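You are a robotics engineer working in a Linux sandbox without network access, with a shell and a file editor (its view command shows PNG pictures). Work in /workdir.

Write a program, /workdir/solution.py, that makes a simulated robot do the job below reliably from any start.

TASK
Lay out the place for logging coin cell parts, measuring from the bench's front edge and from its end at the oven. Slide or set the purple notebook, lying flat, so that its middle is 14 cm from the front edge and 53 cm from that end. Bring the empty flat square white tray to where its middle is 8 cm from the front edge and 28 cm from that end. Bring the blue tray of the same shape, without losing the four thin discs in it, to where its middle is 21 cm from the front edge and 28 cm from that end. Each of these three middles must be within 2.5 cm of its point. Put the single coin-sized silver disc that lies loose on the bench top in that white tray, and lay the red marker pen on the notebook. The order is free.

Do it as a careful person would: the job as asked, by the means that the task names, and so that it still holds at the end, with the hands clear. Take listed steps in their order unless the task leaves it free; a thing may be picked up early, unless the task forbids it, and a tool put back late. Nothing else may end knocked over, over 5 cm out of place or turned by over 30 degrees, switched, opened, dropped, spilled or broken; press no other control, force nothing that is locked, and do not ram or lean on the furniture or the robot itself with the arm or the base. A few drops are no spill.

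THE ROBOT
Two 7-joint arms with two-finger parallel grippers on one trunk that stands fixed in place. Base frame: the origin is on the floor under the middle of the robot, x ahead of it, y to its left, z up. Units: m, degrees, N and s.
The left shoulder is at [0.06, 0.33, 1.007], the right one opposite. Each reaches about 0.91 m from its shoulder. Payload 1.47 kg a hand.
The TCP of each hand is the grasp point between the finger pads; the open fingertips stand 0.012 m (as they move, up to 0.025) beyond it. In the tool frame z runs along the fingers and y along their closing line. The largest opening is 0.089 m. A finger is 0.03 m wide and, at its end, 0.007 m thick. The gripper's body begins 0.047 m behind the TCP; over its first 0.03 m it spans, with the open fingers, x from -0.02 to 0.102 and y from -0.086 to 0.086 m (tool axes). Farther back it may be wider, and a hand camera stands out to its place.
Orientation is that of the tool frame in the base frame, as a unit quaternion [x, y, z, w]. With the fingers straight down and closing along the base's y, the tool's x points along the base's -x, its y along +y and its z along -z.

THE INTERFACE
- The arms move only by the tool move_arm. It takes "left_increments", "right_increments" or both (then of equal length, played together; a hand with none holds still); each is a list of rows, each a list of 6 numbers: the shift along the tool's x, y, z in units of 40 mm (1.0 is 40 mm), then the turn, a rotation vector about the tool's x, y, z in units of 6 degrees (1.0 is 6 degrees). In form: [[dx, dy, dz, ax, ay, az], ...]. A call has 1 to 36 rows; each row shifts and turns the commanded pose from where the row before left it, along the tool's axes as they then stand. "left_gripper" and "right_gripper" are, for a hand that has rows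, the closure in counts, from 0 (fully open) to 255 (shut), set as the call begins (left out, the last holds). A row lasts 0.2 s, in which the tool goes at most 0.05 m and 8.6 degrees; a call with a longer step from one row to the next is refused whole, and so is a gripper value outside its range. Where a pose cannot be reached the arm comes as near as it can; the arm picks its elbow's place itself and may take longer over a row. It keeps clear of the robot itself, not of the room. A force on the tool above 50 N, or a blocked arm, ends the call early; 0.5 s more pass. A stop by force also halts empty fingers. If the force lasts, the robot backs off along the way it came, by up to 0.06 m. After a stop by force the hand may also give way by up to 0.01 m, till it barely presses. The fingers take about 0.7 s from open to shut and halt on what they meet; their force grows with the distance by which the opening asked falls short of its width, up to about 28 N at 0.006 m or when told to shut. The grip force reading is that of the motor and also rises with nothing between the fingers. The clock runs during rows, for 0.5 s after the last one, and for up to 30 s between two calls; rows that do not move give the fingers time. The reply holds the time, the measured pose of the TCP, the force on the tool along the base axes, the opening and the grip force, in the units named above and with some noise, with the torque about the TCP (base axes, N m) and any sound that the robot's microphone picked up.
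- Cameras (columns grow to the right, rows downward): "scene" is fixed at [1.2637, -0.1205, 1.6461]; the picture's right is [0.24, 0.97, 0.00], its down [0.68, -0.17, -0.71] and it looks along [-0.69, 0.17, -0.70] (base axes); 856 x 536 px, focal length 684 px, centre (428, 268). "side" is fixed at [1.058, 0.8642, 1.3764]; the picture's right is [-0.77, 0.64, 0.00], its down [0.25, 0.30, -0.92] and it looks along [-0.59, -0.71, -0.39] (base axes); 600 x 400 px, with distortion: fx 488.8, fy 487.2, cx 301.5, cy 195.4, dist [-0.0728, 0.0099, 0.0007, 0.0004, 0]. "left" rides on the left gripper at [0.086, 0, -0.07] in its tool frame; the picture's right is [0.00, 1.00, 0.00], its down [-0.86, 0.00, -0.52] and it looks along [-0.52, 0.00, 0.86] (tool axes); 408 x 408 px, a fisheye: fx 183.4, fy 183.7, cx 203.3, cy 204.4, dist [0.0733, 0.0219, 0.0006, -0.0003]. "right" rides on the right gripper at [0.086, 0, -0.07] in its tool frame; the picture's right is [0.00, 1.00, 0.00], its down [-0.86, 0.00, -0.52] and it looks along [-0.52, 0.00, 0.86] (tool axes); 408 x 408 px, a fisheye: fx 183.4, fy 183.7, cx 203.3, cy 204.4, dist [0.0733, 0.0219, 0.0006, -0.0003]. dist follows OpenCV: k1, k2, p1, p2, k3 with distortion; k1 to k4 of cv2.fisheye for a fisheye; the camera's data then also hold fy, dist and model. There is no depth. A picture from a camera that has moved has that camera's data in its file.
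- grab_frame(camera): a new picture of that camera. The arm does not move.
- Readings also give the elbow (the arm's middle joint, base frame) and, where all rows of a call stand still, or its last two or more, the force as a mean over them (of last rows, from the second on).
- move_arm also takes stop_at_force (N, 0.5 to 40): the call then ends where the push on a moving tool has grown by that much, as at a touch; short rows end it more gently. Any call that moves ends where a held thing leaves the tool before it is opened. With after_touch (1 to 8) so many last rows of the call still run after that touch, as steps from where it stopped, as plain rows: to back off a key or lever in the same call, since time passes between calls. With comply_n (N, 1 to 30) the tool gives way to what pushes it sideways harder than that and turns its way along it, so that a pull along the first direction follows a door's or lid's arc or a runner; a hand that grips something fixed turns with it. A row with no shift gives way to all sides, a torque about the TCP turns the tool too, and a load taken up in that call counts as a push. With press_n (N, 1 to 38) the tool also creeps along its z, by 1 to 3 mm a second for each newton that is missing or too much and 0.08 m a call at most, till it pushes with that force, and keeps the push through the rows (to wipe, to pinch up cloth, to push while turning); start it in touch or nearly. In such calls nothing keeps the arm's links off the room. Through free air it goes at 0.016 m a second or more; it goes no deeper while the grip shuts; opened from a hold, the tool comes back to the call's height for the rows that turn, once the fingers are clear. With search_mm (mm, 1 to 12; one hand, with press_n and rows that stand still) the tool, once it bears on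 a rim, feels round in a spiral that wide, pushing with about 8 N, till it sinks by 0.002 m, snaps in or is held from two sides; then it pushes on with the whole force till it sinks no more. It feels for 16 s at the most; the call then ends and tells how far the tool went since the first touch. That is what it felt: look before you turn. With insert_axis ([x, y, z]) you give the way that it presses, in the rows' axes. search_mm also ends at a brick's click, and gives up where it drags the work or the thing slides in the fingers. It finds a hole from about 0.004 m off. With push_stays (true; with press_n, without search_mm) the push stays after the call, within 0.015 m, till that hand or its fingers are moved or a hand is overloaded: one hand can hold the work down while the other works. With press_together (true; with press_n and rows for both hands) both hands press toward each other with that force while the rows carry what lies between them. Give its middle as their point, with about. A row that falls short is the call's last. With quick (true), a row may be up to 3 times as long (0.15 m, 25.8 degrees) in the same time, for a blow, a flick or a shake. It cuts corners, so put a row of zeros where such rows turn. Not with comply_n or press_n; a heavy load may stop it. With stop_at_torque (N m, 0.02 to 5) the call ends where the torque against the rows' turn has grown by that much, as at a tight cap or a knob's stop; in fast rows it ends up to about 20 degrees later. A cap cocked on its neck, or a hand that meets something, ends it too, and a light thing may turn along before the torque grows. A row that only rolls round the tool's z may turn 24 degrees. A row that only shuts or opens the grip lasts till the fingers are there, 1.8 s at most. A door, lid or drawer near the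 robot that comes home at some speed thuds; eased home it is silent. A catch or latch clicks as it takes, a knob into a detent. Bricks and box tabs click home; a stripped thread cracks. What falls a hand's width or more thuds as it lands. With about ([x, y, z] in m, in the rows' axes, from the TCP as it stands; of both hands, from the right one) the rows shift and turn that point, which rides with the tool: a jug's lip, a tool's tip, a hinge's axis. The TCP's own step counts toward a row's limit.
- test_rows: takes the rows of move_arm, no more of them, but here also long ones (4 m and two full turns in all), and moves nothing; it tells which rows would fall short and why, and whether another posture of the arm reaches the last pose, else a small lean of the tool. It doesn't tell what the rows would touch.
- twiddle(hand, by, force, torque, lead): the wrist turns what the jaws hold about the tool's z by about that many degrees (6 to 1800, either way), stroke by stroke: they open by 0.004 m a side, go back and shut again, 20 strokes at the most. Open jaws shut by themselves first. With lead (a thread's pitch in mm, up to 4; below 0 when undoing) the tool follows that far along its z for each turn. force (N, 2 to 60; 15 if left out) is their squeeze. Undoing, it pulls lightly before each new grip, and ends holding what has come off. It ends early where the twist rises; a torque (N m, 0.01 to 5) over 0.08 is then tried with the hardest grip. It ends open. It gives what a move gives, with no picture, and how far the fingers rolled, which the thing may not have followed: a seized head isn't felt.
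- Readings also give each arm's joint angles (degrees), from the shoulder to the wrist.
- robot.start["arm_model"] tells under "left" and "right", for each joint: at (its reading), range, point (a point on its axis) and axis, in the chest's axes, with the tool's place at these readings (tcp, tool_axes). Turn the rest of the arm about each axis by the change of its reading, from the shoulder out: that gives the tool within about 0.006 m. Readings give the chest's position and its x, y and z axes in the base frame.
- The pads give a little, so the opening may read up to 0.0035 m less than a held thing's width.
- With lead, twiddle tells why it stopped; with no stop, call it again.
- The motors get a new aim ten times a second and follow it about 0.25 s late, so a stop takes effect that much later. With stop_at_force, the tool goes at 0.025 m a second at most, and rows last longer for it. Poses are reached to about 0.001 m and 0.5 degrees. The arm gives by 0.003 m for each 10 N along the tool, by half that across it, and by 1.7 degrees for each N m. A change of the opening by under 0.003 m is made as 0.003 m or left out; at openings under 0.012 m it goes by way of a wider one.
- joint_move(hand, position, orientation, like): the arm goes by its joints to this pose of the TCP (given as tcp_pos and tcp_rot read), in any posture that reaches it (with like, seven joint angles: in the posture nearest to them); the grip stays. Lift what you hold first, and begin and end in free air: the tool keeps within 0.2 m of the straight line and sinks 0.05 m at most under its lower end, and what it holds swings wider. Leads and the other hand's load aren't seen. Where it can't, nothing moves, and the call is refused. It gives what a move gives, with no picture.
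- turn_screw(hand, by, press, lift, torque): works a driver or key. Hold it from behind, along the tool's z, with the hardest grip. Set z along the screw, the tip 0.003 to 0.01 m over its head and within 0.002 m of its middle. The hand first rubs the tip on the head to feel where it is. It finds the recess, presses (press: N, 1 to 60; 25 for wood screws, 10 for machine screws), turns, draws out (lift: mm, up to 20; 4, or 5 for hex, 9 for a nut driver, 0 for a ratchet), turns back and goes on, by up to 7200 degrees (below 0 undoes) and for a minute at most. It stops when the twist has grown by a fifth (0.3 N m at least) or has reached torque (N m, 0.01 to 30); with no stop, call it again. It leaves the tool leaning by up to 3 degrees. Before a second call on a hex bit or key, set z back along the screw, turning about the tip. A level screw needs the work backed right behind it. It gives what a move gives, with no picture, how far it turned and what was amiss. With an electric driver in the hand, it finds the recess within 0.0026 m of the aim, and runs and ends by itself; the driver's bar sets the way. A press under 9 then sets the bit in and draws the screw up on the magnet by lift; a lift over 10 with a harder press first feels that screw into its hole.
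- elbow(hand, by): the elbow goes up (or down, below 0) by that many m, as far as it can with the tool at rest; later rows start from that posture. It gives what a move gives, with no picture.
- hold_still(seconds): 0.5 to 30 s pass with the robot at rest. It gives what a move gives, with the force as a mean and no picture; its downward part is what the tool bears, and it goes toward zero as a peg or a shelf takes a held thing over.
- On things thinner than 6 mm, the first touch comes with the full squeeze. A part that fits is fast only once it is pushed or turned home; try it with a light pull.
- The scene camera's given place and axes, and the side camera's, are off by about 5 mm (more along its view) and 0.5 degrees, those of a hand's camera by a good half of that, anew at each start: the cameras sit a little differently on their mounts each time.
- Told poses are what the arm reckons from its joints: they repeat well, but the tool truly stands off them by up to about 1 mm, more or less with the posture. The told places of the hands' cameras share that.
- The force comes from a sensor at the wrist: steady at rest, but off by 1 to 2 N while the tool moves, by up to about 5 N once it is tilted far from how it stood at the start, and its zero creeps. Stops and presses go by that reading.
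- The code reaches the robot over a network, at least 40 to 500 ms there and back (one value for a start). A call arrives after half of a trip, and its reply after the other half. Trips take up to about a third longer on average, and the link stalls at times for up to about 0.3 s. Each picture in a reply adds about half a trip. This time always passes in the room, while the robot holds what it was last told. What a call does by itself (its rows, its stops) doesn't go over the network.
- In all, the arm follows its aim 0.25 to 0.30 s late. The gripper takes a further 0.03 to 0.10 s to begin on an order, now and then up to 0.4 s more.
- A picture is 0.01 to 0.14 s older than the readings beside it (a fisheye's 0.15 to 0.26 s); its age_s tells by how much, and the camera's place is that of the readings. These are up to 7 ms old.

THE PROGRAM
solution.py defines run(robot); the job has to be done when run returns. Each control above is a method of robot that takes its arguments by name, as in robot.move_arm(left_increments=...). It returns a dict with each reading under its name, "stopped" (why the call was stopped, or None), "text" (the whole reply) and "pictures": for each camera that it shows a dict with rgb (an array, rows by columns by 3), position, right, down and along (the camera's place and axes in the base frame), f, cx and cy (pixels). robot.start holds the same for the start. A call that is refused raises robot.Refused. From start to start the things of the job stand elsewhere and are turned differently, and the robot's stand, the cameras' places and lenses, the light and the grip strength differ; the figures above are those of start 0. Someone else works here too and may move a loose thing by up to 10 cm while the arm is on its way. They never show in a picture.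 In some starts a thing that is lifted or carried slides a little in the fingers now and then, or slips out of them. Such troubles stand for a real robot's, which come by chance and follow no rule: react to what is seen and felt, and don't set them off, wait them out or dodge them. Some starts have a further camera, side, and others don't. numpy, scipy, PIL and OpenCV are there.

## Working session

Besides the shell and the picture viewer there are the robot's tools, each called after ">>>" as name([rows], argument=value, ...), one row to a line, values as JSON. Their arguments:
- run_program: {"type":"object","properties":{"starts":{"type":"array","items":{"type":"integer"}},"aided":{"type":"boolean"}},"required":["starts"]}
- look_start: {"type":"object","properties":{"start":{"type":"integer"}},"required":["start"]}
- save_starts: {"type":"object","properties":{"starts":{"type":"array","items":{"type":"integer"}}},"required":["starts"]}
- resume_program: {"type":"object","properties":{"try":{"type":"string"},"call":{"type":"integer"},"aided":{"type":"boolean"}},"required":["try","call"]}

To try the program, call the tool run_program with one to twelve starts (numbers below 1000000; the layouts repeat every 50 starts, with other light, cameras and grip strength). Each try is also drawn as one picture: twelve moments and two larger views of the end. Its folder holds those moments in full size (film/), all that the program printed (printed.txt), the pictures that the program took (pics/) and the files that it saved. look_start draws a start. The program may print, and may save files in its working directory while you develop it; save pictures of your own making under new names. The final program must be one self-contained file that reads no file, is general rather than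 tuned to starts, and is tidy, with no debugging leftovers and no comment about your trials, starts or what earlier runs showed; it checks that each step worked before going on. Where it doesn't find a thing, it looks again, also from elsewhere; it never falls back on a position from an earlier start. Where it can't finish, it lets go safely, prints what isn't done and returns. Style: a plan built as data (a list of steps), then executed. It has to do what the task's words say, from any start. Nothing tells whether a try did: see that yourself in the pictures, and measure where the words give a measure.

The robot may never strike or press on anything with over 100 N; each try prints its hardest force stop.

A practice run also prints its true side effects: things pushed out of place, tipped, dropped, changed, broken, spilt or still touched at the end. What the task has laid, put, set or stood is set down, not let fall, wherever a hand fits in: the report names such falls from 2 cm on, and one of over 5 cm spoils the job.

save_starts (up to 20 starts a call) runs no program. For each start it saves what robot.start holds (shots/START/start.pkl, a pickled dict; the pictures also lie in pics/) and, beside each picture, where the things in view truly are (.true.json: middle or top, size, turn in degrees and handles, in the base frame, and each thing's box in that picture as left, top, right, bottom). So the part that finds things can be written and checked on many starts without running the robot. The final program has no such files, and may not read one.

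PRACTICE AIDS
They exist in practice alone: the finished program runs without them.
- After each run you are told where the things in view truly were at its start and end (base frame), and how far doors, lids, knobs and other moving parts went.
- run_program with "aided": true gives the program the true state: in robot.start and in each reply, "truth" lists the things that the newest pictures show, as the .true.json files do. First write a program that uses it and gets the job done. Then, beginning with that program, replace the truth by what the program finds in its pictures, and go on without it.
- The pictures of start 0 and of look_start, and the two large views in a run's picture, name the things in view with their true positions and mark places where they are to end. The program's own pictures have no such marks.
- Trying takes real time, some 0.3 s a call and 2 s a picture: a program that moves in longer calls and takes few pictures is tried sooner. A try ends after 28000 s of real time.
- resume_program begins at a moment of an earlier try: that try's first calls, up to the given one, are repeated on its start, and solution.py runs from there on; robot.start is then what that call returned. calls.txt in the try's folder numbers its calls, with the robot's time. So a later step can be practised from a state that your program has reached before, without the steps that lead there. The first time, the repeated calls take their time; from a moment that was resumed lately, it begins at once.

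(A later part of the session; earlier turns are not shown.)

View /workdir/dev/m1.png

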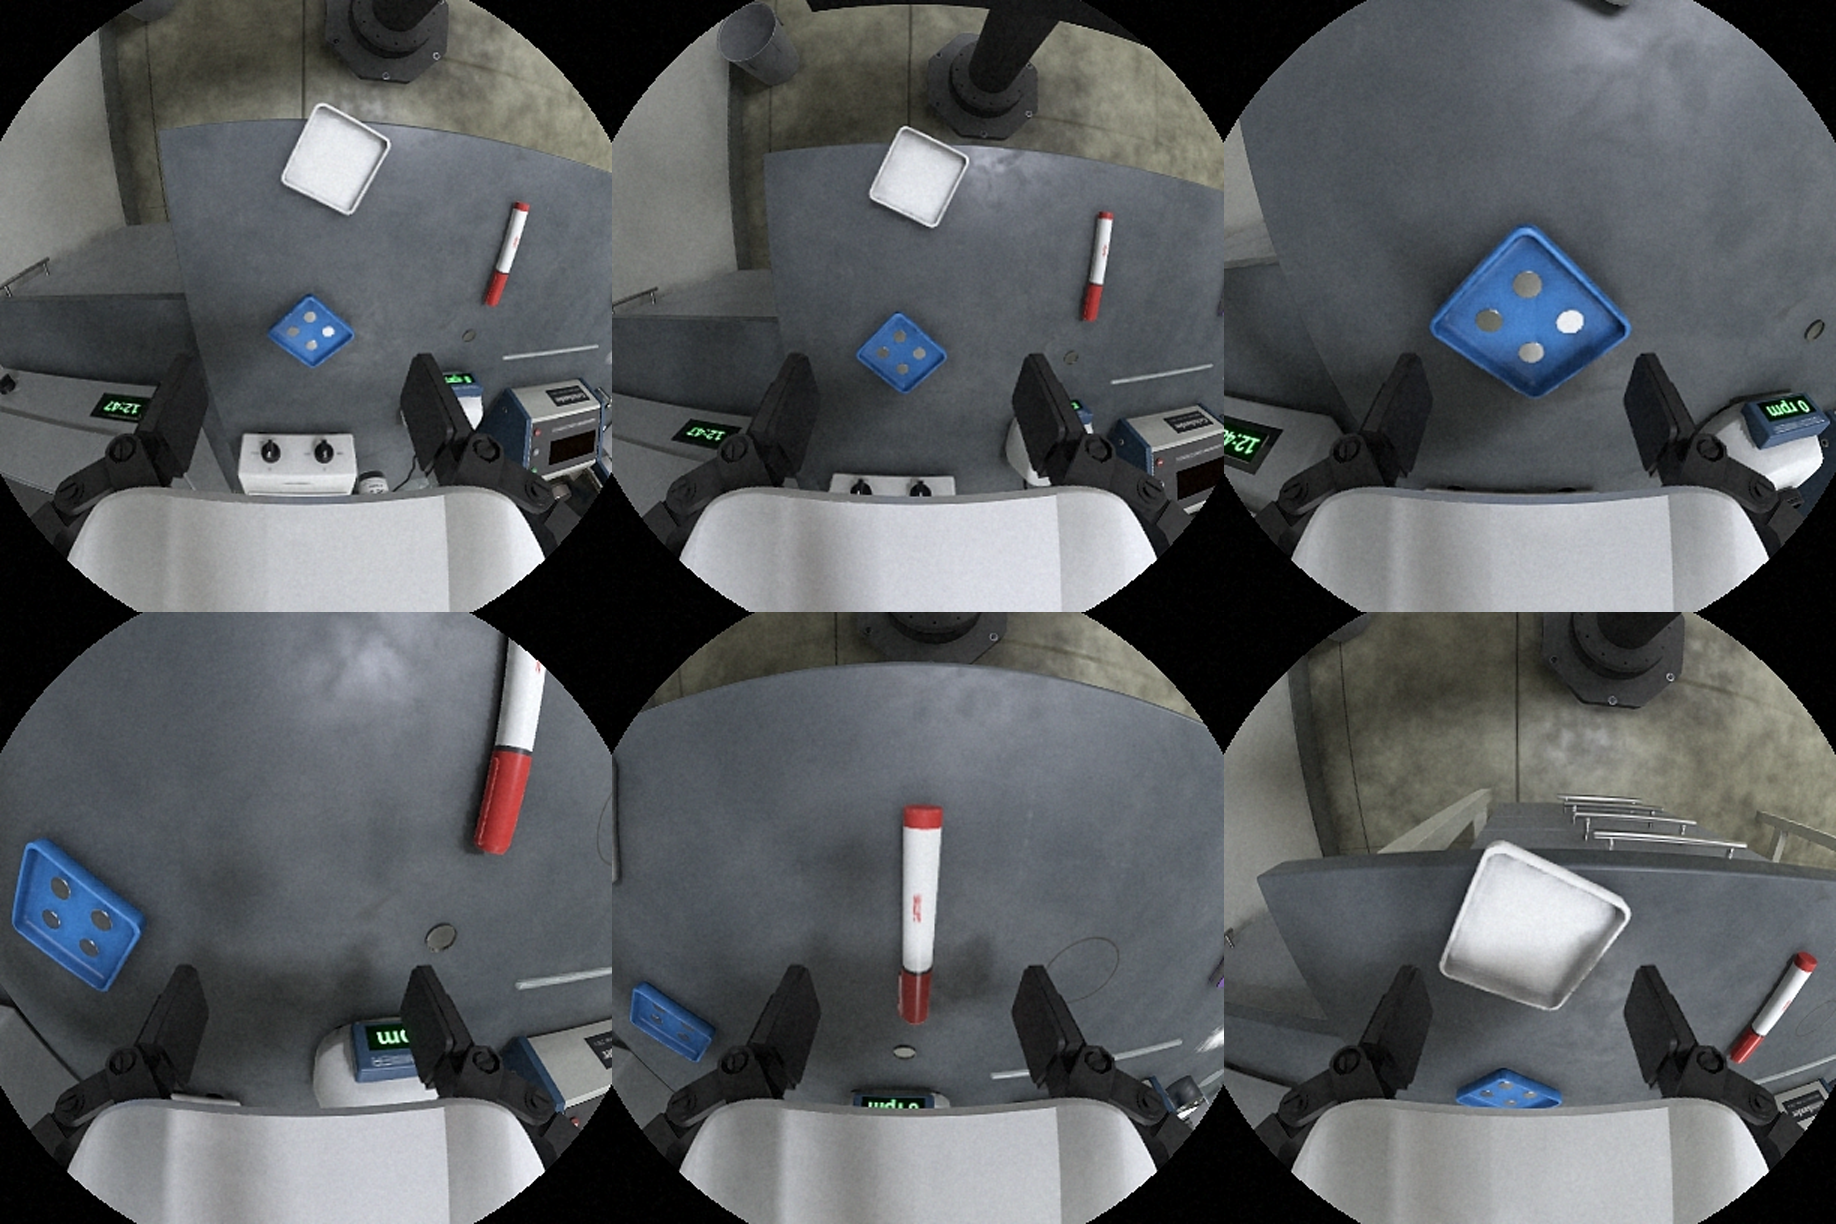

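```bash
cd /workdir; python3 - <<'E'
import pickle,numpy as np
for s in range(0,30,3):
    d=pickle.load(open(f'shots/{s}/start.pkl','rb'))
    p=d['pictures']['right']
    print(s,d['left_joint angles'],d['right_joint angles'],p['f'],p['cx'],p['cy'],p['dist'],p['rgb'].shape,d['pictures']['scene'].get('model'),d['pictures']['scene']['rgb'].shape)
E
cat > dev/lib0.py <<'E'
import numpy as np, pickle, time
from scipy.spatial.transform import Rotation as Rot
def down(yaw, lean=0.0):
    return Rot.from_euler('z', yaw, degrees=True) * Rot.from_euler('y', 180 - lean, degrees=True)
def ext(w): return np.interp(w,[0,.019,.033,.047,.068,.089],[.024,.0251,.0246,.0232,.019,.012])
def cnt(w): return int(round(np.clip((0.0888-w)/0.00035,0,255)))
class R0:
    def __init__(s, robot):
        s.r = robot; s.st = dict(robot.start); s.n = 0; s.T={}; s.upd(robot.start)
        s.cmd={h:s.pose(h) for h in ('left','right')}
    def upd(s, rep):
        s.st.update(rep); s.last = rep
        return rep
    def things(s,name):
        rep=s.r.grab_frame(camera='scene')
        return [t for t in rep['truth'] if t['name']==name]
    def tell(s,*names):
        rep=s.r.grab_frame(camera='scene')
        for t in rep['truth']:
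            if t['name'] in names: print('   TRUE',t['name'],t['centre'],t['yaw'],t['tilt'],t['foot_top_z'])
    def pose(s, h):
        return np.array(s.st[h+'_tcp_pos']), Rot.from_quat(s.st[h+'_tcp_rot'])
    def rows(s, h, p, R, step=0.04, astep=8):
        p0, R0_ = s.cmd[h]
        rv = (R0_.inv()*R).as_rotvec()
        n = int(max(1, np.ceil(np.linalg.norm(p-p0)/step), np.ceil(np.degrees(np.linalg.norm(rv))/astep)))
        out = []
        for i in range(n):
            Ri = R0_*Rot.from_rotvec(rv*i/n)
            out.append([*(Ri.inv().apply((p-p0)/n)/0.04), *(np.degrees(rv)/n/6)])
        return [[float(v) for v in r] for r in out]
    def go(s, h, p, R=None, grip=None, step=0.04, **kw):
        p = np.array(p, float)
        R = s.cmd[h][1] if R is None else R
        rows = s.rows(h, p, R, step)
        for i in range(0, len(rows), 36):
            a = {h+'_increments': rows[i:i+36], **kw}
            if grip is not None: a[h+'_gripper'] = grip
            rep = s.upd(s.r.move_arm(**a))
            if rep['stopped']: break
        q,Q=s.pose(h)
        s.cmd[h]=(p,R) if not rep['stopped'] and np.linalg.norm(q-p)<0.004 and not kw else (q,Q)
        s.show(h, 'go %s err %s %.1f' % (np.round(p, 4), np.round((q-p)*1000,1), np.degrees((Q.inv()*R).magnitude())))
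        return rep
    def grip(s, h, g, n=1):
        rep = s.upd(s.r.move_arm(**{h+'_increments': [[0]*6]*n, h+'_gripper': g}))
        s.show(h, 'grip %d' % g); return rep
    def show(s, h, m):
        st = s.st
        print(m, '| t', st['time_s'], 'F', st[h+'_wrist_force'], 'w', st[h+'_grip_width'], 'ff', st[h+'_finger_force'], 'q', np.round(st[h+'_joint angles']).astype(int), (s.last['stopped'] or '')[:90], [k+str(v) for k,v in s.last.items() if 'sound' in k or 'hear' in k])
    def snap(s, cam, tag):
        rep = s.upd(s.r.grab_frame(camera=cam))
        return rep
E
cat dev/lib0.py > solution.py; cat >> solution.py <<'E'
Z=0.86
def tcp_for(low, R, w, lean):
    # lowest finger corner at 'low'
    return np.array(low) - R.apply([0.015*np.sign(lean) if abs(lean)>2 else 0, 0, ext(w)])
def run(robot):
    r = R0(robot)
    x0,y0=0.53,-0.40
    # notebook
    r.go('left',[0.655,0.518,0.95],down(0),grip=cnt(0.07))
    r.go('left',[0.655,0.518,0.90])
    r.go('left',[0.655,0.518,0.88],step=0.003,stop_at_force=4)
    z=r.pose('left')[0][2]
    for (y,n) in ((0.45,5),(0.38,8),(0.28,12)):
        z=r.pose('left')[0][2]
        rep=r.go('left',[0.66,y,z],step=0.012,press_n=n); r.tell('notebook')
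    print(rep['text'][-600:])
    z=r.pose('left')[0][2]
    rep=r.go('left',[0.67,0.13,z],down(0),step=0.012,press_n=10); r.tell('notebook')
    r.go('left',[0.67,0.13,0.95],down(0)); r.tell('notebook')
    # pen
    R=down(-3)
    r.go('left',tcp_for([0.691,-0.031,Z+0.05],down(-3,8),0.045,0),down(-3,8),grip=cnt(0.045)); r.snap('left','')
    R=down(-3,10)
    r.go('left',tcp_for([0.685,-0.031,Z+0.002],R,0.02,10),R,step=0.01)
    r.grip('left',255)
    r.go('left',tcp_for([0.685,-0.031,Z+0.02],R,0.02,10),R,step=0.01); r.snap('left','')
    r.go('left',tcp_for([0.664,0.13,Z+0.02],R,0.02,10),R,step=0.02); r.tell('marker pen')
    r.go('left',tcp_for([0.664,0.13,Z+0.008],R,0.02,10),R,step=0.002,stop_at_force=2.5); r.tell('marker pen')
    r.grip('left',cnt(0.04))
    r.go('left',[0.66,0.13,0.96],down(0)); r.tell('marker pen')
    r.go('left',[0.45,0.4,1.05],down(0))
    # white tray yaw 115: short axis (0.08) along 25 deg
    c=np.array([0.608,-0.206]); a=np.radians(115); n=-np.array([np.cos(a),np.sin(a)])
    g=c+n*0.041; R=down(25)
    r.go('right',tcp_for([*g,Z+0.05],R,0.026,0),R,grip=cnt(0.026)); r.snap('right','')
    r.go('right',tcp_for([*g,Z+0.0065],R,0.02,0),R,step=0.01); r.snap('right','')
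    r.grip('right',255); r.tell('cell parts tray')
    r.go('right',tcp_for([*g,Z+0.0145],R,0.02,0),R,step=0.004); r.tell('cell parts tray'); r.snap('right','')
    g=np.array([x0+0.08,y0+0.28-0.041]); R=down(0)
    r.go('right',tcp_for([*g,Z+0.0145],R,0.02,0),R,step=0.015); r.tell('cell parts tray')
    r.go('right',tcp_for([*g,Z+0.002],R,0.02,0),R,step=0.002,stop_at_force=2.5); r.tell('cell parts tray')
    r.grip('right',cnt(0.02))
    r.go('right',[*g,0.96],R); r.tell('cell parts tray')
    # coin
    r.go('right',[0.64,-0.12,0.98],down(-80),grip=cnt(0.04))
    R=down(24-180,-27); c=np.array([0.79,-0.014])
    r.go('right',tcp_for([*c,Z+0.06],R,0.04,-27),R); r.snap('right','')
    r.go('right',tcp_for([*c,Z+0.008],R,0.04,-27),R,step=0.015); r.snap('right','')
    r.go('right',tcp_for([*c,Z-0.006],R,0.04,-27),R,step=0.002,stop_at_force=2.5); r.snap('right','')
    r.grip('right',255); r.tell('coin cell can'); r.snap('right','')
    r.go('right',tcp_for([*c,Z+0.02],R,0.02,-27),R,step=0.005); r.tell('coin cell can'); r.snap('right','')
    c=np.array([x0+0.08,y0+0.28])
    r.go('right',tcp_for([*c,Z+0.02],R,0.02,-27),R,step=0.02); r.tell('coin cell can')
    r.go('right',tcp_for([*c,Z-0.002],R,0.02,-27),R,step=0.002,stop_at_force=2.5); r.tell('coin cell can')
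    r.grip('right',cnt(0.03))
    r.go('right',tcp_for([*c,Z+0.06],R,0.02,-27),R); r.tell('coin cell can','cell parts tray'); r.snap('right','')
    # blue yaw -101
    c=np.array([0.76,-0.235]); a=np.radians(-101); n=np.array([np.cos(a),np.sin(a)])
    g=c+n*0.041; R=down(-11-180,-15)
    r.go('right',tcp_for([*g,Z+0.05],R,0.026,-15),R,grip=cnt(0.026)); r.snap('right','')
    r.go('right',tcp_for([*g,Z+0.0065],R,0.02,-15),R,step=0.01); r.snap('right','')
    r.grip('right',255); r.tell('cell parts tray')
    r.go('right',tcp_for([*g,Z+0.0145],R,0.02,-15),R,step=0.004); r.tell('cell parts tray'); r.snap('right','')
    g=np.array([x0+0.21,y0+0.28-0.041]); R=down(-180,-15)
    r.go('right',tcp_for([*g,Z+0.0145],R,0.02,-15),R,step=0.015); r.tell('cell parts tray')
    r.go('right',tcp_for([*g,Z+0.002],R,0.02,-15),R,step=0.002,stop_at_force=2.5); r.tell('cell parts tray')
    r.grip('right',cnt(0.02))
    r.go('right',tcp_for([*g,Z+0.1],R,0.02,-15),R); r.tell('cell parts tray','coin cell spacer'); r.snap('right','')
E
```

```text
0 [-34.1, -14.8, -1.6, 110.6, -0.5, 84.2, 144.3] [96.1, -42.2, -56.4, 111.8, -34.1, 94.1, -134.7] 183.4 203.3 204.4 [ 0.0733  0.0219  0.0006 -0.0003] (408, 408, 3) None (536, 856, 3)
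3 [62.8, -13.3, -32.7, 114.2, -7.4, 77.2, -147.6] [76.4, -39.5, -41.9, 119.5, -25.2, 91.8, -139.2] 183.4 203.3 204.4 [ 0.0733  0.0219  0.0006 -0.0003] (408, 408, 3) None (536, 856, 3)
6 [68.9, -23.4, -27.2, 107.6, -10.5, 93.4, -137.0] [57.7, -23.3, -19.6, 112.7, -7.6, 89.5, -140.3] 183.4 203.3 204.4 [ 0.0733  0.0219  0.0006 -0.0003] (408, 408, 3) None (536, 856, 3)
9 [-36.2, 7.4, -3.4, 92.0, 0.5, 80.6, 140.3] [62.8, -31.7, -24.7, 122.0, -12.6, 87.5, -138.0] 183.4 203.3 204.4 [ 0.0733  0.0219  0.0006 -0.0003] (408, 408, 3) None (536, 856, 3)
12 [63.9, -20.9, -24.0, 117.5, -8.5, 81.9, -137.6] [58.6, -23.9, -20.4, 116.3, -8.2, 86.3, -139.7] 183.4 203.3 204.4 [ 0.0733  0.0219  0.0006 -0.0003] (408, 408, 3) None (536, 856, 3)
15 [-41.5, -15.1, 3.1, 112.9, 0.8, 82.1, 141.4] [63.5, -33.8, -24.8, 119.9, -13.5, 91.3, -137.7] 183.4 203.3 204.4 [ 0.0733  0.0219  0.0006 -0.0003] (408, 408, 3) None (536, 856, 3)
18 [80.6, -25.9, -46.4, 114.8, -18.6, 84.0, -140.8] [88.7, -39.8, -50.3, 106.4, -29.9, 100.0, -139.7] 183.4 203.3 204.4 [ 0.0733  0.0219  0.0006 -0.0003] (408, 408, 3) None (536, 856, 3)
21 [38.1, -19.2, -14.6, 117.3, -4.8, 81.4, -155.1] [66.0, -33.3, -25.2, 112.1, -13.7, 98.3, -137.7] 183.4 203.3 204.4 [ 0.0733  0.0219  0.0006 -0.0003] (408, 408, 3) None (536, 856, 3)
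24 [80.7, -25.0, -46.5, 114.2, -17.9, 83.9, -141.0] [63.5, -30.7, -25.0, 121.2, -12.5, 87.2, -137.7] 183.4 203.3 204.4 [ 0.0733  0.0219  0.0006 -0.0003] (408, 408, 3) None (536, 856, 3)
27 [39.4, -17.9, -3.7, 115.7, -1.2, 82.2, -143.9] [64.6, -29.4, -24.6, 111.1, -11.9, 95.9, -138.2] 183.4 203.3 204.4 [ 0.0733  0.0219  0.0006 -0.0003] (408, 408, 3) None (536, 856, 3)
```

>>> run_program(starts=[1], aided=true)

```text
start 1: the program ran to its end; ended at 79 s after 81 calls; force stops 0; side effects: none; picture: runs/004_start1/film.png
truly, at the start (base frame, m): notebook middle [0.655, 0.518, 0.866], turned -90.0 degrees; front strip of the bench top [0.67, 0.65, 0.86], turned -90.0 degrees; cell parts tray middle [0.608, -0.206, 0.867], turned 115.0 degrees; cell parts tray middle [0.76, -0.235, 0.867], turned -101.0 degrees; coin cell can middle [0.79, -0.014, 0.861], turned 82.0 degrees; marker pen middle [0.691, -0.031, 0.869], turned -3.0 degrees
truly, at the end (base frame, m): notebook middle [0.669, 0.16, 0.866], turned -90.0 degrees; front strip of the bench top [0.67, 0.65, 0.86], turned -90.0 degrees; cell parts tray middle [0.61, -0.12, 0.867], turned 90.0 degrees; cell parts tray middle [0.739, -0.119, 0.867], turned -90.0 degrees; coin cell can middle [0.609, -0.12, 0.865], turned 82.0 degrees; marker pen middle [0.691, -0.031, 0.869], turned -3.0 degrees; coin cell spacer middle [0.755, -0.136, 0.864], turned -91.0 degrees; coin cell spacer middle [0.724, -0.136, 0.864], turned -91.0 degrees; coin cell spacer middle [0.755, -0.103, 0.864], turned -90.0 degrees; coin cell spacer middle [0.724, -0.103, 0.864], turned -90.0 degrees; mixer cup middle [0.92, -0.02, 0.942], slid to -0.0 (shut 0.0, open 0.003); vortex mixer middle [0.917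, -0.02, 0.897], turned -90.0 degrees; stirrer plate heat dial middle [0.993, -0.215, 0.91], turned to 270.0 degrees (shut 270.0, open 0.0); stirrer plate stir dial middle [0.993, -0.305, 0.91], turned to 0.0 degrees (shut 0.0, open 180.0); pellet press power button middle [0.93, 0.145, 0.955], slid to -0.0 (shut 0.0, open 0.002); pellet press release button middle [0.957, 0.145, 0.976], slid to -0.0 (shut 0.0, open 0.002)
truly, parts that move: balance tare button slides from 0 (shut) to 2 (open) mm: -0 at the start, -0 to -0 on the way, -0 at the end; pellet press power button slides from 0 (shut) to 2 (open) mm: -0 at the start, -0 to -0 on the way, -0 at the end; pellet press release button slides from 0 (shut) to 2 (open) mm: -0 at the start, -0 to -0 on the way, -0 at the end; pellet press start button slides from 0 (shut) to 2 (open) mm: -0 at the start, -0 to -0 on the way, -0 at the end; pellet press guard door turns from 0 (shut) to 115 (open) degrees: 0 at the start, 0 to 0 on the way, 0 at the end; mixer cup slides from 0 (shut) to 3 (open) mm: -0 at the start, -0 to -0 on the way, -0 at the end; top bench unit drawer slides from 0 (shut) to 475 (open) mm: 0 at the start, 0 to 0 on the way, 0 at the end; pellet press ram slides from 0 (shut) to 10 (open) mm: -0 at the start, -0 to -0 on the way, -0 at the end
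, -0.12, 0.866] 82.0 0 [0.864, 0.867]
grip 168 | t 65.2 F [0.7, -0.1, -0.6] w 0.0309 ff 0.0 q [129 -73 -87 116 -92  65  46]  []
go [ 0.6118 -0.1192  0.9491] err [-0.1 -0.5  0.5] 0.2 | t 66.2 F [0.6, -0.2, -0.9] w 0.0309 ff 0.0 q [129 -69 -81 114 -86  69  43]  []
   TRUE cell parts tray [0.61, -0.12, 0.867] 90.0 0 [0.86, 0.874]
   TRUE cell parts tray [0.76, -0.235, 0.867] -101.0 0 [0.86, 0.874]
   TRUE coin cell can [0.609, -0.12, 0.865] 82.0 0 [0.864, 0.867]
go [ 0.7601 -0.2768  0.9379] err [0.7 0.3 0.3] 0.2 | t 68.2 F [-0.1, -0.1, -0.9] w 0.0267 ff 0.1 q [146 -69 -94  69 -79  83  46]  []
go [ 0.76   -0.2768  0.8946] err [ 0.4  0.5 -0.4] 0.2 | t 69.9 F [0.2, 0.2, -0.5] w 0.0267 ff 0.1 q [144 -72 -95  73 -82  80  48]  []
grip 255 | t 71.1 F [0.4, 0.0, -0.3] w 0.0027 ff 24.5 q [144 -72 -95  72 -82  80  48]  []
   TRUE cell parts tray [0.61, -0.12, 0.867] 90.0 0 [0.86, 0.874]
   TRUE cell parts tray [0.76, -0.234, 0.867] -101.0 0 [0.86, 0.875]
go [ 0.76   -0.2768  0.9026] err [ 0.1  0.2 -0.5] 0.2 | t 72.4 F [0.3, 0.1, -0.8] w 0.0027 ff 25.1 q [144 -72 -95  72 -82  81  47]  []
   TRUE cell parts tray [0.61, -0.12, 0.867] 90.0 0 [0.86, 0.874]
   TRUE cell parts tray [0.76, -0.234, 0.876] -101.0 0 [0.868, 0.883]
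go [ 0.748  -0.161   0.9026] err [-0.6  0.4 -0.1] 0.1 | t 74.8 F [0.4, 0.1, -0.5] w 0.0027 ff 24.5 q [155 -72 -96  70 -81  81  45]  []
   TRUE cell parts tray [0.61, -0.12, 0.867] 90.0 0 [0.86, 0.874]
   TRUE cell parts tray [0.739, -0.119, 0.876] -90.0 0 [0.869, 0.883]
go [ 0.748  -0.161   0.8901] err [-0.5  0.4  3.9] 0.1 | t 76.8 F [0.4, 0.4, 0.1] w 0.0027 ff 24.3 q [155 -72 -96  70 -82  80  45] stopped in row 7 (right hand): the force on the tool changed by as much as was asked; the  []
   TRUE cell parts tray [0.61, -0.12, 0.867] 90.0 0 [0.86, 0.874]
   TRUE cell parts tray [0.739, -0.119, 0.867] -90.0 0 [0.86, 0.874]
grip 197 | t 77.9 F [0.4, 0.2, -0.4] w 0.0201 ff 0.1 q [155 -72 -96  70 -82  80  45]  []
go [ 0.748  -0.161   0.9881] err [-0.5 -0.4 -0.2] 0.1 | t 79.1 F [0.7, -0.1, -0.6] w 0.0201 ff 0.0 q [159 -66 -93  60 -77  88  40]  []
   TRUE cell parts tray [0.61, -0.12, 0.867] 90.0 0 [0.86, 0.874]
   TRUE cell parts tray [0.739, -0.119, 0.867] -90.0 0 [0.86, 0.874]
   TRUE coin cell spacer [0.755, -0.136, 0.864] -91.0 0 [0.864, 0.865]
   TRUE coin cell spacer [0.724, -0.136, 0.864] -91.0 0 [0.864, 0.865]
   TRUE coin cell spacer [0.755, -0.103, 0.864] -90.0 0 [0.864, 0.865]
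   TRUE coin cell spacer [0.724, -0.103, 0.864] -90.0 0 [0.864, 0.865]
```

```bash
cd /workdir; cut -c1-250 runs/004_start1/printed.txt | head -92 | grep -v "tray \[0.76, -0.235" | grep -v "^right_\|^left_"
```

```text
go [0.655 0.518 0.95 ] err [ 0.1  0.4 -0.1] 0.1 | t 2.8 F [0.1, -0.3, 0.6] w 0.0699 ff 0.0 q [ 122  -52 -110   73  -48   85 -174]  []
go [0.655 0.518 0.9  ] err [-0.4  1.  -0.7] 0.0 | t 3.8 F [0.2, 0.1, 0.5] w 0.0699 ff 0.2 q [ 120  -55 -112   79  -51   79 -172]  []
go [0.655 0.518 0.88 ] err [-0.3  1.2 11.7] 0.2 | t 5.4 F [0.0, 0.2, 0.8] w 0.0699 ff 0.3 q [ 120  -55 -112   79  -51   79 -171] stopped in row 5 (left hand): the force on the tool changed by as much as was asked; the c []
go [0.66   0.45   0.8917] err [ 0.5  1.1 -0.3] 0.4 | t 7.2 F [-0.1, 2.1, 4.9] w 0.0708 ff 1.4 q [ 124  -54 -110   83  -52   78 -164]  []
   TRUE notebook [0.66, 0.459, 0.866] -90.0 0 [0.86, 0.873]
go [0.66   0.38   0.8914] err [ 0.7 -3.1  2.3] 0.6 | t 9.7 F [0.5, -1.0, 7.6] w 0.0615 ff 0.0 q [ 128  -54 -108   86  -52   77 -156]  []
   TRUE notebook [0.66, 0.394, 0.866] -90.0 0 [0.86, 0.873]
go [0.66   0.28   0.8937] err [ 1.4  2.4 -2. ] 0.5 | t 12.7 F [-0.2, 3.5, 13.3] w 0.0687 ff 5.9 q [ 137  -54 -108   86  -52   78 -147]  []
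   TRUE notebook [0.661, 0.312, 0.866] -90.0 0 [0.86, 0.873]
orce: 5.9
left joints allow a turn about the tool's z of: [30.0, -340.0]
chest position: [-0.0004, 0.0, 1.0069]
chest axes: [[1.0, 0.0, 0.0003], [0.0, 1.0, 0.0], [-0.0003, 0.0, 1.0]]
go [0.67   0.13   0.8917] err [-1.3  0.4  0.3] 0.2 | t 16.1 F [0.0, 2.6, 9.3] w 0.0681 ff 2.9 q [ 159  -59 -111   73  -54   82 -136]  []
   TRUE notebook [0.669, 0.16, 0.866] -90.0 0 [0.86, 0.873]
go [0.67 0.13 0.95] err [ -0.9  -0.1 -20.1] 0.5 | t 17.0 F [-0.4, -0.1, -0.2] w 0.0699 ff 0.0 q [ 161  -57 -109   68  -52   87 -138] stopped in row 2 (left hand): the held thing left the tool; the commanded pose is now the  []
   TRUE notebook [0.669, 0.16, 0.866] -90.0 0 [0.86, 0.873]
go [ 0.6877 -0.0308  0.9332] err [-7.2 57.8 -1.2] 3.1 | t 18.6 F [-0.4, -0.5, -0.2] w 0.0447 ff 0.1 q [ 175  -72  -91   55  -78   96 -131]  []
go [ 0.6954 -0.0315  0.8893] err [-14.2  56.7  40.5] 4.7 | t 19.5 F [-0.3, -0.1, -0.1] w 0.0447 ff 0.1 q [ 176  -72  -91   54  -79   96 -131]  []
grip 255 | t 20.9 F [-0.2, -0.1, 0.0] w 0.0 ff 22.4 q [ 176  -72  -91   54  -79   96 -131]  []
go [ 0.6954 -0.0315  0.9073] err [-14.7  54.7  21.3] 4.3 | t 21.6 F [0.1, -0.4, -0.1] w 0.0 ff 22.6 q [ 175  -72  -91   56  -79   95 -131]  []
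go [0.6744 0.1295 0.9073] err [-0.1 -0.6  0.3] 0.3 | t 23.5 F [-0.3, 0.0, 0.4] w 0.0 ff 22.7 q [ 150  -72  -88   83  -80   88 -129]  []
   TRUE marker pen [0.691, -0.031, 0.869] -3.0 0 [0.86, 0.878]
go [0.6744 0.1295 0.8953] err [0.8 0.2 4.1] 0.3 | t 25.6 F [-0.2, -0.1, 0.9] w 0.0 ff 22.1 q [ 150  -73  -89   83  -81   87 -129] stopped in row 7 (left hand): the force on the tool changed by as much as was asked; the c []
   TRUE marker pen [0.691, -0.031, 0.869] -3.0 0 [0.86, 0.878]
grip 139 | t 26.8 F [-0.1, 0.2, 0.2] w 0.0399 ff 0.0 q [ 150  -73  -89   83  -81   87 -129]  []
go [0.66 0.13 0.96] err [ 0.   0.3 -0.4] 0.2 | t 27.8 F [0.2, -0.2, -0.3] w 0.0399 ff 0.0 q [ 158  -68  -87   67  -71  101 -132]  []
   TRUE marker pen [0.691, -0.031, 0.869] -3.0 0 [0.86, 0.878]
go [0.45 0.4  1.05] err [ 1.4 -0.3  0.5] 0.3 | t 31.1 F [0.1, -0.3, 0.1] w 0.0399 ff 0.0 q [  96  -74  -54  113  -58  114 -138]  []
go [ 0.6253 -0.2432  0.9348] err [-0.  -0.3  1.8] 0.2 | t 34.9 F [0.1, 0.1, -0.2] w 0.0267 ff 0.0 q [ 138  -40 -112   93  -39   74 -172]  []
go [ 0.6253 -0.2432  0.8916] err [-0.2 -0.1  0.7] 0.2 | t 37.3 F [0.2, 0.1, 0.1] w 0.0267 ff 0.2 q [ 137  -45 -111   96  -45   71 -169]  []
grip 255 | t 38.6 F [0.0, 0.3, -0.1] w 0.0027 ff 24.6 q [ 137  -45 -111   96  -45   71 -169]  []
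   TRUE cell parts tray [0.608, -0.206, 0.867] 115.0 0 [0.86, 0.874]
go [ 0.6253 -0.2432  0.8996] err [-0.2  0.5  1.5] 0.2 | t 39.9 F [0.0, 0.3, -0.2] w 0.0027 ff 25.4 q [ 137  -45 -110   96  -44   72 -169]  []
   TRUE cell parts tray [0.608, -0.206, 0.876] 115.0 0 [0.869, 0.883]
go [ 0.61   -0.161   0.8996] err [0.5 0.1 0.8] 0.3 | t 41.9 F [0.1, 0.4, 0.1] w 0.0027 ff 24.9 q [ 148  -42 -115   94  -41   70 -138]  []
   TRUE cell parts tray [0.61, -0.12, 0.875] 90.0 0 [0.868, 0.882]
go [ 0.61   -0.161   0.8871] err [0.7 0.2 4.9] 0.4 | t 43.9 F [0.1, 0.0, 0.6] w 0.0027 ff 25.2 q [ 148  -43 -115   95  -42   69 -138] stopped in row 7 (right hand): the force on the tool changed by as much as was asked; the  []
   TRUE cell parts tray [0.61, -0.12, 0.867] 90.0 0 [0.86, 0.874]
grip 197 | t 45.1 F [0.2, 0.1, 0.1] w 0.0201 ff 0.0 q [ 148  -43 -115   95  -41   69 -137]  []
go [ 0.61  -0.161  0.96 ] err [-0.7 -0.7  0.8] 0.5 | t 46.1 F [-0.3, 0.2, 0.2] w 0.0201 ff 0.0 q [ 146  -40 -110   89  -38   78 -140]  []
   TRUE cell parts tray [0.611, -0.12, 0.867] 90.0 0 [0.86, 0.874]
go [ 0.64 -0.12  0.98] err [-0.1 -0.7 -0.2] 0.6 | t 49.0 F [0.2, 0.3, 0.1] w 0.0399 ff 0.0 q [ 166  -40 -127   74  -30   81  -63]  []
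go [ 0.7923 -0.013   0.9481] err [-5.8 -6.6  1.1] 2.7 | t 51.8 F [0.6, 0.0, -0.8] w 0.0399 ff 0.1 q [176 -76 -91  48 -87  73  19]  []
go [ 0.7923 -0.013   0.8961] err [ 0.3  0.6 -0.2] 0.4 | t 53.3 F [0.4, -0.2, -0.5] w 0.0399 ff 0.0 q [175 -80 -94  51 -90  68  24]  []
go [ 0.7923 -0.013   0.8821] err [-0.1  1.2  5.5] 0.3 | t 55.5 F [0.5, -0.1, -0.2] w 0.0399 ff 0.0 q [175 -81 -95  52 -90  67  24] stopped in row 8 (right hand): the force on the tool changed by as much as was asked; the  []
grip 255 | t 56.5 F [1.1, -0.8, 2.0] w 0.0195 ff 28.1 q [175 -81 -95  52 -90  67  24]  []
   TRUE coin cell can [0.789, -0.013, 0.862] 82.0 0 [0.86, 0.863]
go [ 0.7918 -0.0132  0.9091] err [-0.1  0.2  0.1] 0.4 | t 58.3 F [0.5, 0.2, -0.7] w 0.0195 ff 28.3 q [176 -79 -94  50 -90  69  23]  []
   TRUE coin cell can [0.789, -0.014, 0.882] 82.0 0 [0.88, 0.884]
go [ 0.6118 -0.1192  0.9091] err [-0.3  0.6  0.6] 0.2 | t 61.2 F [0.6, -0.3, -0.8] w 0.0195 ff 28.8 q [129 -72 -85 116 -91  67  46]  []
   TRUE coin cell can [0.608, -0.12, 0.882] 82.0 0 [0.88, 0.884]
go [ 0.6118 -0.1192  0.8871] err [-0.1  0.7  6. ] 0.2 | t 64.1 F [0.4, -0.3, 0.0] w 0.0195 ff 28.0 q [129 -73 -87 116 -92  65  46] stopped in row 11 (right hand): the force on the tool changed by as much as was asked; the []
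   TRUE coin cell can [0.609, -0.12, 0.866] 82.0 0 [0.864, 0.867]
grip 168 | t 65.2 F [0.7, -0.1, -0.6] w 0.0309 ff 0.0 q [129 -73 -87 116 -92  65  46]  []
go [ 0.6118 -0.1192  0.9491] err [-0.1 -0.5  0.5] 0.2 | t 66.2 F [0.6, -0.2, -0.9] w 0.0309 ff 0.0 q [129 -69 -81 114 -86  69  43]  []
   TRUE cell parts tray [0.61, -0.12, 0.867] 90.0 0 [0.86, 0.874]
   TRUE coin cell can [0.609, -0.12, 0.865] 82.0 0 [0.864, 0.867]
go [ 0.7601 -0.2768  0.9379] err [0.7 0.3 0.3] 0.2 | t 68.2 F [-0.1, -0.1, -0.9] w 0.0267 ff 0.1 q [146 -69 -94  69 -79  83  46]  []
go [ 0.76   -0.2768  0.8946] err [ 0.4  0.5 -0.4] 0.2 | t 69.9 F [0.2, 0.2, -0.5] w 0.0267 ff 0.1 q [144 -72 -95  73 -82  80  48]  []
grip 255 | t 71.1 F [0.4, 0.0, -0.3] w 0.0027 ff 24.5 q [144 -72 -95  72 -82  80  48]  []
   TRUE cell parts tray [0.61, -0.12, 0.867] 90.0 0 [0.86, 0.874]
   TRUE cell parts tray [0.76, -0.234, 0.867] -101.0 0 [0.86, 0.875]
go [ 0.76   -0.2768  0.9026] err [ 0.1  0.2 -0.5] 0.2 | t 72.4 F [0.3, 0.1, -0.8] w 0.0027 ff 25.1 q [144 -72 -95  72 -82  81  47]  []
   TRUE cell parts tray [0.61, -0.12, 0.867] 90.0 0 [0.86, 0.874]
   TRUE cell parts tray [0.76, -0.234, 0.876] -101.0 0 [0.868, 0.883]
go [ 0.748  -0.161   0.9026] err [-0.6  0.4 -0.1] 0.1 | t 74.8 F [0.4, 0.1, -0.5] w 0.0027 ff 24.5 q [155 -72 -96  70 -81  81  45]  []
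   TRUE cell parts tray [0.61, -0.12, 0.867] 90.0 0 [0.86, 0.874]
   TRUE cell parts tray [0.739, -0.119, 0.876] -90.0 0 [0.869, 0.883]
go [ 0.748  -0.161   0.8901] err [-0.5  0.4  3.9] 0.1 | t 76.8 F [0.4, 0.4, 0.1] w 0.0027 ff 24.3 q [155 -72 -96  70 -82  80  45] stopped in row 7 (right hand): the force on the tool changed by as much as was asked; the  []
   TRUE cell parts tray [0.61, -0.12, 0.867] 90.0 0 [0.86, 0.874]
   TRUE cell parts tray [0.739, -0.119, 0.867] -90.0 0 [0.86, 0.874]
grip 197 | t 77.9 F [0.4, 0.2, -0.4] w 0.0201 ff 0.1 q [155 -72 -96  70 -82  80  45]  []
go [ 0.748  -0.161   0.9881] err [-0.5 -0.4 -0.2] 0.1 | t 79.1 F [0.7, -0.1, -0.6] w 0.0201 ff 0.0 q [159 -66 -93  60 -77  88  40]  []
   TRUE cell parts tray [0.61, -0.12, 0.867] 90.0 0 [0.86, 0.874]
   TRUE cell parts tray [0.739, -0.119, 0.867] -90.0 0 [0.86, 0.874]
```

View /workdir/runs/004_start1/film.png

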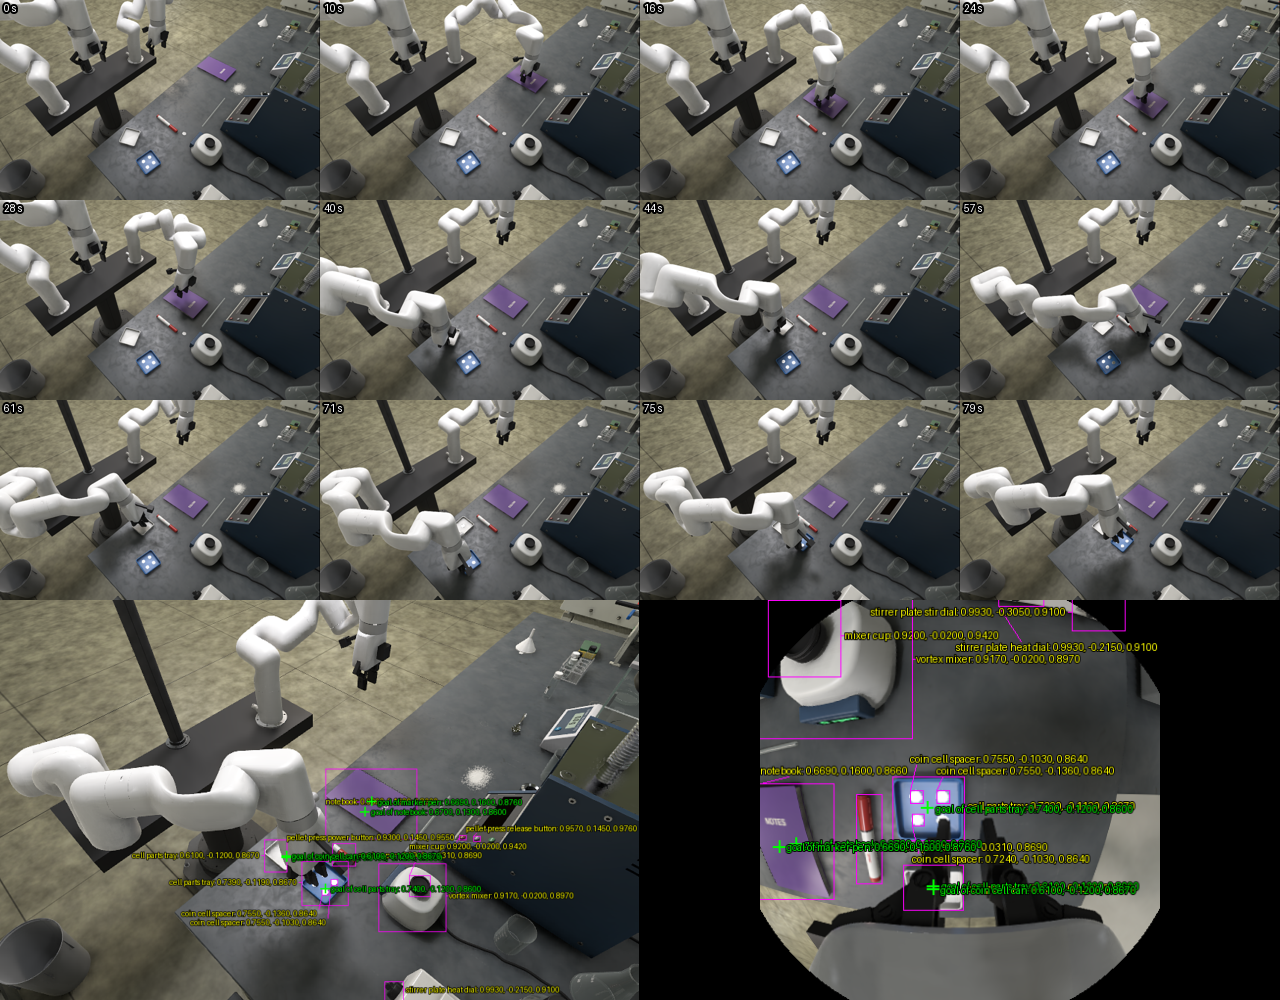

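```bash
cd /workdir; cat dev/lib0.py > solution.py; cat >> solution.py <<'E'
Z=0.86
def tcp_for(low, R, w, lean):
    return np.array(low) - R.apply([0.015*np.sign(lean) if abs(lean)>2 else 0, 0, ext(w)])
def jm(r,h,p,facing,lean=0):
    s=1 if h=='right' else -1
    az=np.degrees(np.arctan2(p[1]+0.33*s,p[0]-0.06))
    R=down(facing+180,-lean)
    like=[s*az,20,0,90,0,70,s*((az-facing+180)%360-180)]
    try:
        rep=r.upd(r.r.joint_move(hand=h,position=[float(v) for v in p],orientation=[float(v) for v in R.as_quat()],like=[float(v) for v in like]))
        r.cmd[h]=(np.array(p),R)
        r.show(h,'jm %s %s err %s'%(p,facing,np.round((r.pose(h)[0]-p)*1000,1)))
    except r.r.Refused as e:
        print('refused',p,e)
def run(robot):
    r = R0(robot)
    x0,y0=0.53,-0.40
    jm(r,'left',[0.50,0.45,1.08],0); r.snap('left','')
    jm(r,'right',[0.52,-0.25,1.08],0); r.snap('right','')
    r.go('right',[0.62,-0.25,1.06],down(180,-15)); r.snap('right','')
    r.go('right',[0.62,-0.05,1.06],down(180,-15)); r.snap('right','')
    r.go('right',[0.42,-0.25,0.93],down(180,0));
    r.go('right',[0.70,-0.25,0.93],down(180,0));
    r.go('right',[0.79,-0.014,0.95],down(204,-27)); r.snap('right','')
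    r.go('right',[0.60,-0.2,0.95],down(120,0));
    r.go('right',[0.60,-0.2,0.95],down(40,0));
    jm(r,'right',[0.60,-0.2,0.98],120)
    jm(r,'right',[0.45,-0.33,1.08],0)
    r.go('left',[0.62,0.5,1.04],down(180,-15)); r.snap('left','')
    r.go('left',[0.655,0.518,0.95],down(90),grip=cnt(0.04))
    r.go('left',[0.655,0.518,0.905])
    r.go('left',[0.655,0.518,0.88],step=0.003,stop_at_force=4)
    for (y,n) in ((0.40,8),(0.28,10),(0.13,12)):
        z=r.pose('left')[0][2]
        rep=r.go('left',[0.665,y,z],step=0.012,press_n=n); r.tell('notebook')
    r.go('left',[0.67,0.13,0.95]); r.tell('notebook')
    r.go('left',[0.62,0.13,1.02],down(180,-15)); r.snap('left','')
    R=down(177,-12)
    r.go('left',tcp_for([0.691,-0.031,Z+0.06],R,0.045,-12),R,grip=cnt(0.045)); r.snap('left','')
    r.go('left',tcp_for([0.685,-0.031,Z+0.002],R,0.02,-12),R,step=0.01)
    r.grip('left',255)
    r.go('left',tcp_for([0.685,-0.031,Z+0.02],R,0.02,-12),R,step=0.01); r.snap('left','')
    r.go('left',tcp_for([0.664,0.13,Z+0.02],R,0.02,-12),R,step=0.02); r.tell('marker pen')
    r.go('left',tcp_for([0.664,0.13,Z+0.008],R,0.02,-12),R,step=0.002,stop_at_force=2.5); r.tell('marker pen')
    r.grip('left',cnt(0.04))
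    r.go('left',[0.66,0.13,0.96]); r.tell('marker pen'); r.snap('left','')
    r.go('left',[0.45,0.33,1.05],down(180))
    r.tell('marker pen','notebook')
E
```

```text
(no output)
```

>>> run_program(starts=[1], aided=true)

```text
start 1: the program ran to its end; ended at 68 s after 47 calls; force stops 0; side effects: none; picture: runs/005_start1/film.png
truly, at the start (base frame, m): notebook middle [0.655, 0.518, 0.866], turned -90.0 degrees; front strip of the bench top [0.67, 0.65, 0.86], turned -90.0 degrees; cell parts tray middle [0.608, -0.206, 0.867], turned 115.0 degrees; cell parts tray middle [0.76, -0.235, 0.867], turned -101.0 degrees; coin cell can middle [0.79, -0.014, 0.861], turned 82.0 degrees; marker pen middle [0.691, -0.031, 0.869], turned -3.0 degrees
truly, at the end (base frame, m): notebook middle [0.671, 0.132, 0.866], turned -92.0 degrees; front strip of the bench top [0.67, 0.65, 0.86], turned -90.0 degrees; cell parts tray middle [0.608, -0.206, 0.867], turned 115.0 degrees; cell parts tray middle [0.76, -0.235, 0.867], turned -101.0 degrees; coin cell can middle [0.79, -0.014, 0.861], turned 82.0 degrees; marker pen middle [0.67, 0.128, 0.882], turned -3.0 degrees; coin cell spacer middle [0.741, -0.248, 0.864], turned -101.0 degrees; coin cell spacer middle [0.748, -0.215, 0.864], turned -101.0 degrees; coin cell spacer middle [0.772, -0.254, 0.864], turned -101.0 degrees; coin cell spacer middle [0.778, -0.221, 0.864], turned -101.0 degrees; stirring rod middle [0.83, 0.2, 0.863], turned -88.0 degrees
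truly, parts that move: mixer cup slides from 0 (shut) to 3 (open) mm: -0 at the start, -0 to -0 on the way, -0 at the end; stirrer plate heat dial turns from 270 (shut) to 0 (open) degrees: 270 at the start, 270 to 270 on the way, 270 at the end; stirrer plate stir dial turns from 0 (shut) to 180 (open) degrees: 0 at the start, 0 to 0 on the way, 0 at the end; pellet press power button slides from 0 (shut) to 2 (open) mm: -0 at the start, -0 to -0 on the way, -0 at the end; pellet press release button slides from 0 (shut) to 2 (open) mm: -0 at the start, -0 to -0 on the way, -0 at the end; pellet press start button slides from 0 (shut) to 2 (open) mm: -0 at the start, -0 to -0 on the way, -0 at the end; balance tare button slides from 0 (shut) to 2 (open) mm: -0 at the start, -0 to -0 on the way, -0 at the end; pellet press guard door turns from 0 (shut) to 115 (open) degrees: 0 at the start, 0 to 0 on the way, 0 at the end
] 0.2 | t 37.5 F [0.2, -0.2, 0.4] w 0.0408 ff 0.0 q [ -21   34    5   82   -3   64 -106] stopped in row 5 (left hand): the force on the tool changed by as much as was asked; the c []
go [0.665  0.4    0.8972] err [1.7 2.6 0.1] 0.1 | t 40.1 F [-0.3, 3.2, 8.0] w 0.0411 ff 0.9 q [-13  31   8  87  -4  62 -94]  []
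   TRUE notebook [0.666, 0.405, 0.866] -89.0 0 [0.86, 0.873]
go [0.665  0.28   0.8973] err [ 0.6  0.2 -0.3] 0.7 | t 43.0 F [0.0, 2.6, 9.8] w 0.0411 ff 1.2 q [ -3  30  10  89  -6  61 -82]  []
   TRUE notebook [0.668, 0.282, 0.866] -91.0 0 [0.86, 0.873]
go [0.665 0.13  0.897] err [-0.5 -1.8  0.6] 0.4 | t 46.8 F [-1.4, 3.1, 12.4] w 0.0357 ff 1.1 q [ 10  37  12  78  -8  66 -67]  []
   TRUE notebook [0.671, 0.132, 0.866] -92.0 0 [0.86, 0.873]
go [0.67 0.13 0.95] err [-1.7 -1.  -9.9] 0.7 | t 48.4 F [-0.3, -0.1, -0.1] w 0.0405 ff 0.1 q [ 10  36  13  71  -8  73 -68]  []
   TRUE notebook [0.671, 0.132, 0.866] -92.0 0 [0.86, 0.873]
go [0.62 0.13 1.02] err [-0.2  0.2 -0.1] 0.3 | t 51.6 F [-0.1, -0.4, 0.0] w 0.0405 ff 0.1 q [20 12  1 98 -7 56 25]  []
go [ 0.7008 -0.0315  0.946 ] err [0.7 0.1 1.1] 0.4 | t 54.0 F [-0.4, 0.0, 0.2] w 0.0453 ff 0.0 q [30 53  4 44 -9 72 31]  []
go [ 0.6944 -0.0315  0.8896] err [ 0.6 -0.3  0.4] 0.4 | t 56.7 F [-0.1, 0.0, 0.1] w 0.0453 ff 0.1 q [29 51  3 57 -9 61 32]  []
grip 255 | t 57.8 F [0.0, -0.3, 0.1] w 0.0177 ff 28.1 q [30 51  3 58 -9 61 32]  []
go [ 0.6944 -0.0315  0.9076] err [-0.4 -0.5 -0.7] 0.4 | t 58.8 F [-0.5, 0.0, -0.2] w 0.0177 ff 27.9 q [30 50  3 56 -9 64 32]  []
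go [0.6734 0.1295 0.9076] err [-1.2 -1.4 -0.2] 0.4 | t 61.3 F [-0.3, 0.0, -0.1] w 0.0177 ff 28.5 q [16 28  3 92 -6 48 20]  []
   TRUE marker pen [0.669, 0.127, 0.887] -3.0 3 [0.877, 0.897]
go [0.6734 0.1295 0.8956] err [-0.8 -1.3  7. ] 0.4 | t 62.9 F [-0.3, -0.4, 0.9] w 0.0177 ff 28.3 q [16 29  3 92 -6 48 20] stopped in row 5 (left hand): the force on the tool changed by as much as was asked; the c []
   TRUE marker pen [0.669, 0.127, 0.882] -3.0 3 [0.872, 0.892]
grip 139 | t 64.1 F [-0.2, -0.2, 0.6] w 0.0408 ff 0.1 q [16 29  3 92 -6 48 20]  []
go [0.66 0.13 0.96] err [-0.2  0.1 -0.7] 0.0 | t 65.3 F [-0.5, -0.3, 0.2] w 0.0408 ff 0.1 q [16 23  4 91 -6 54 20]  []
   TRUE marker pen [0.67, 0.128, 0.882] -3.0 0 [0.873, 0.891]
go [0.45 0.33 1.05] err [0.3 1.2 0.8] 0.2 | t 67.8 F [-0.1, 0.3, 0.4] w 0.0408 ff 0.1 q [  5 -17  -5 121  -1  76   1]  []
   TRUE notebook [0.671, 0.132, 0.866] -92.0 0 [0.86, 0.873]
   TRUE marker pen [0.67, 0.128, 0.882] -3.0 0 [0.873, 0.891]
```

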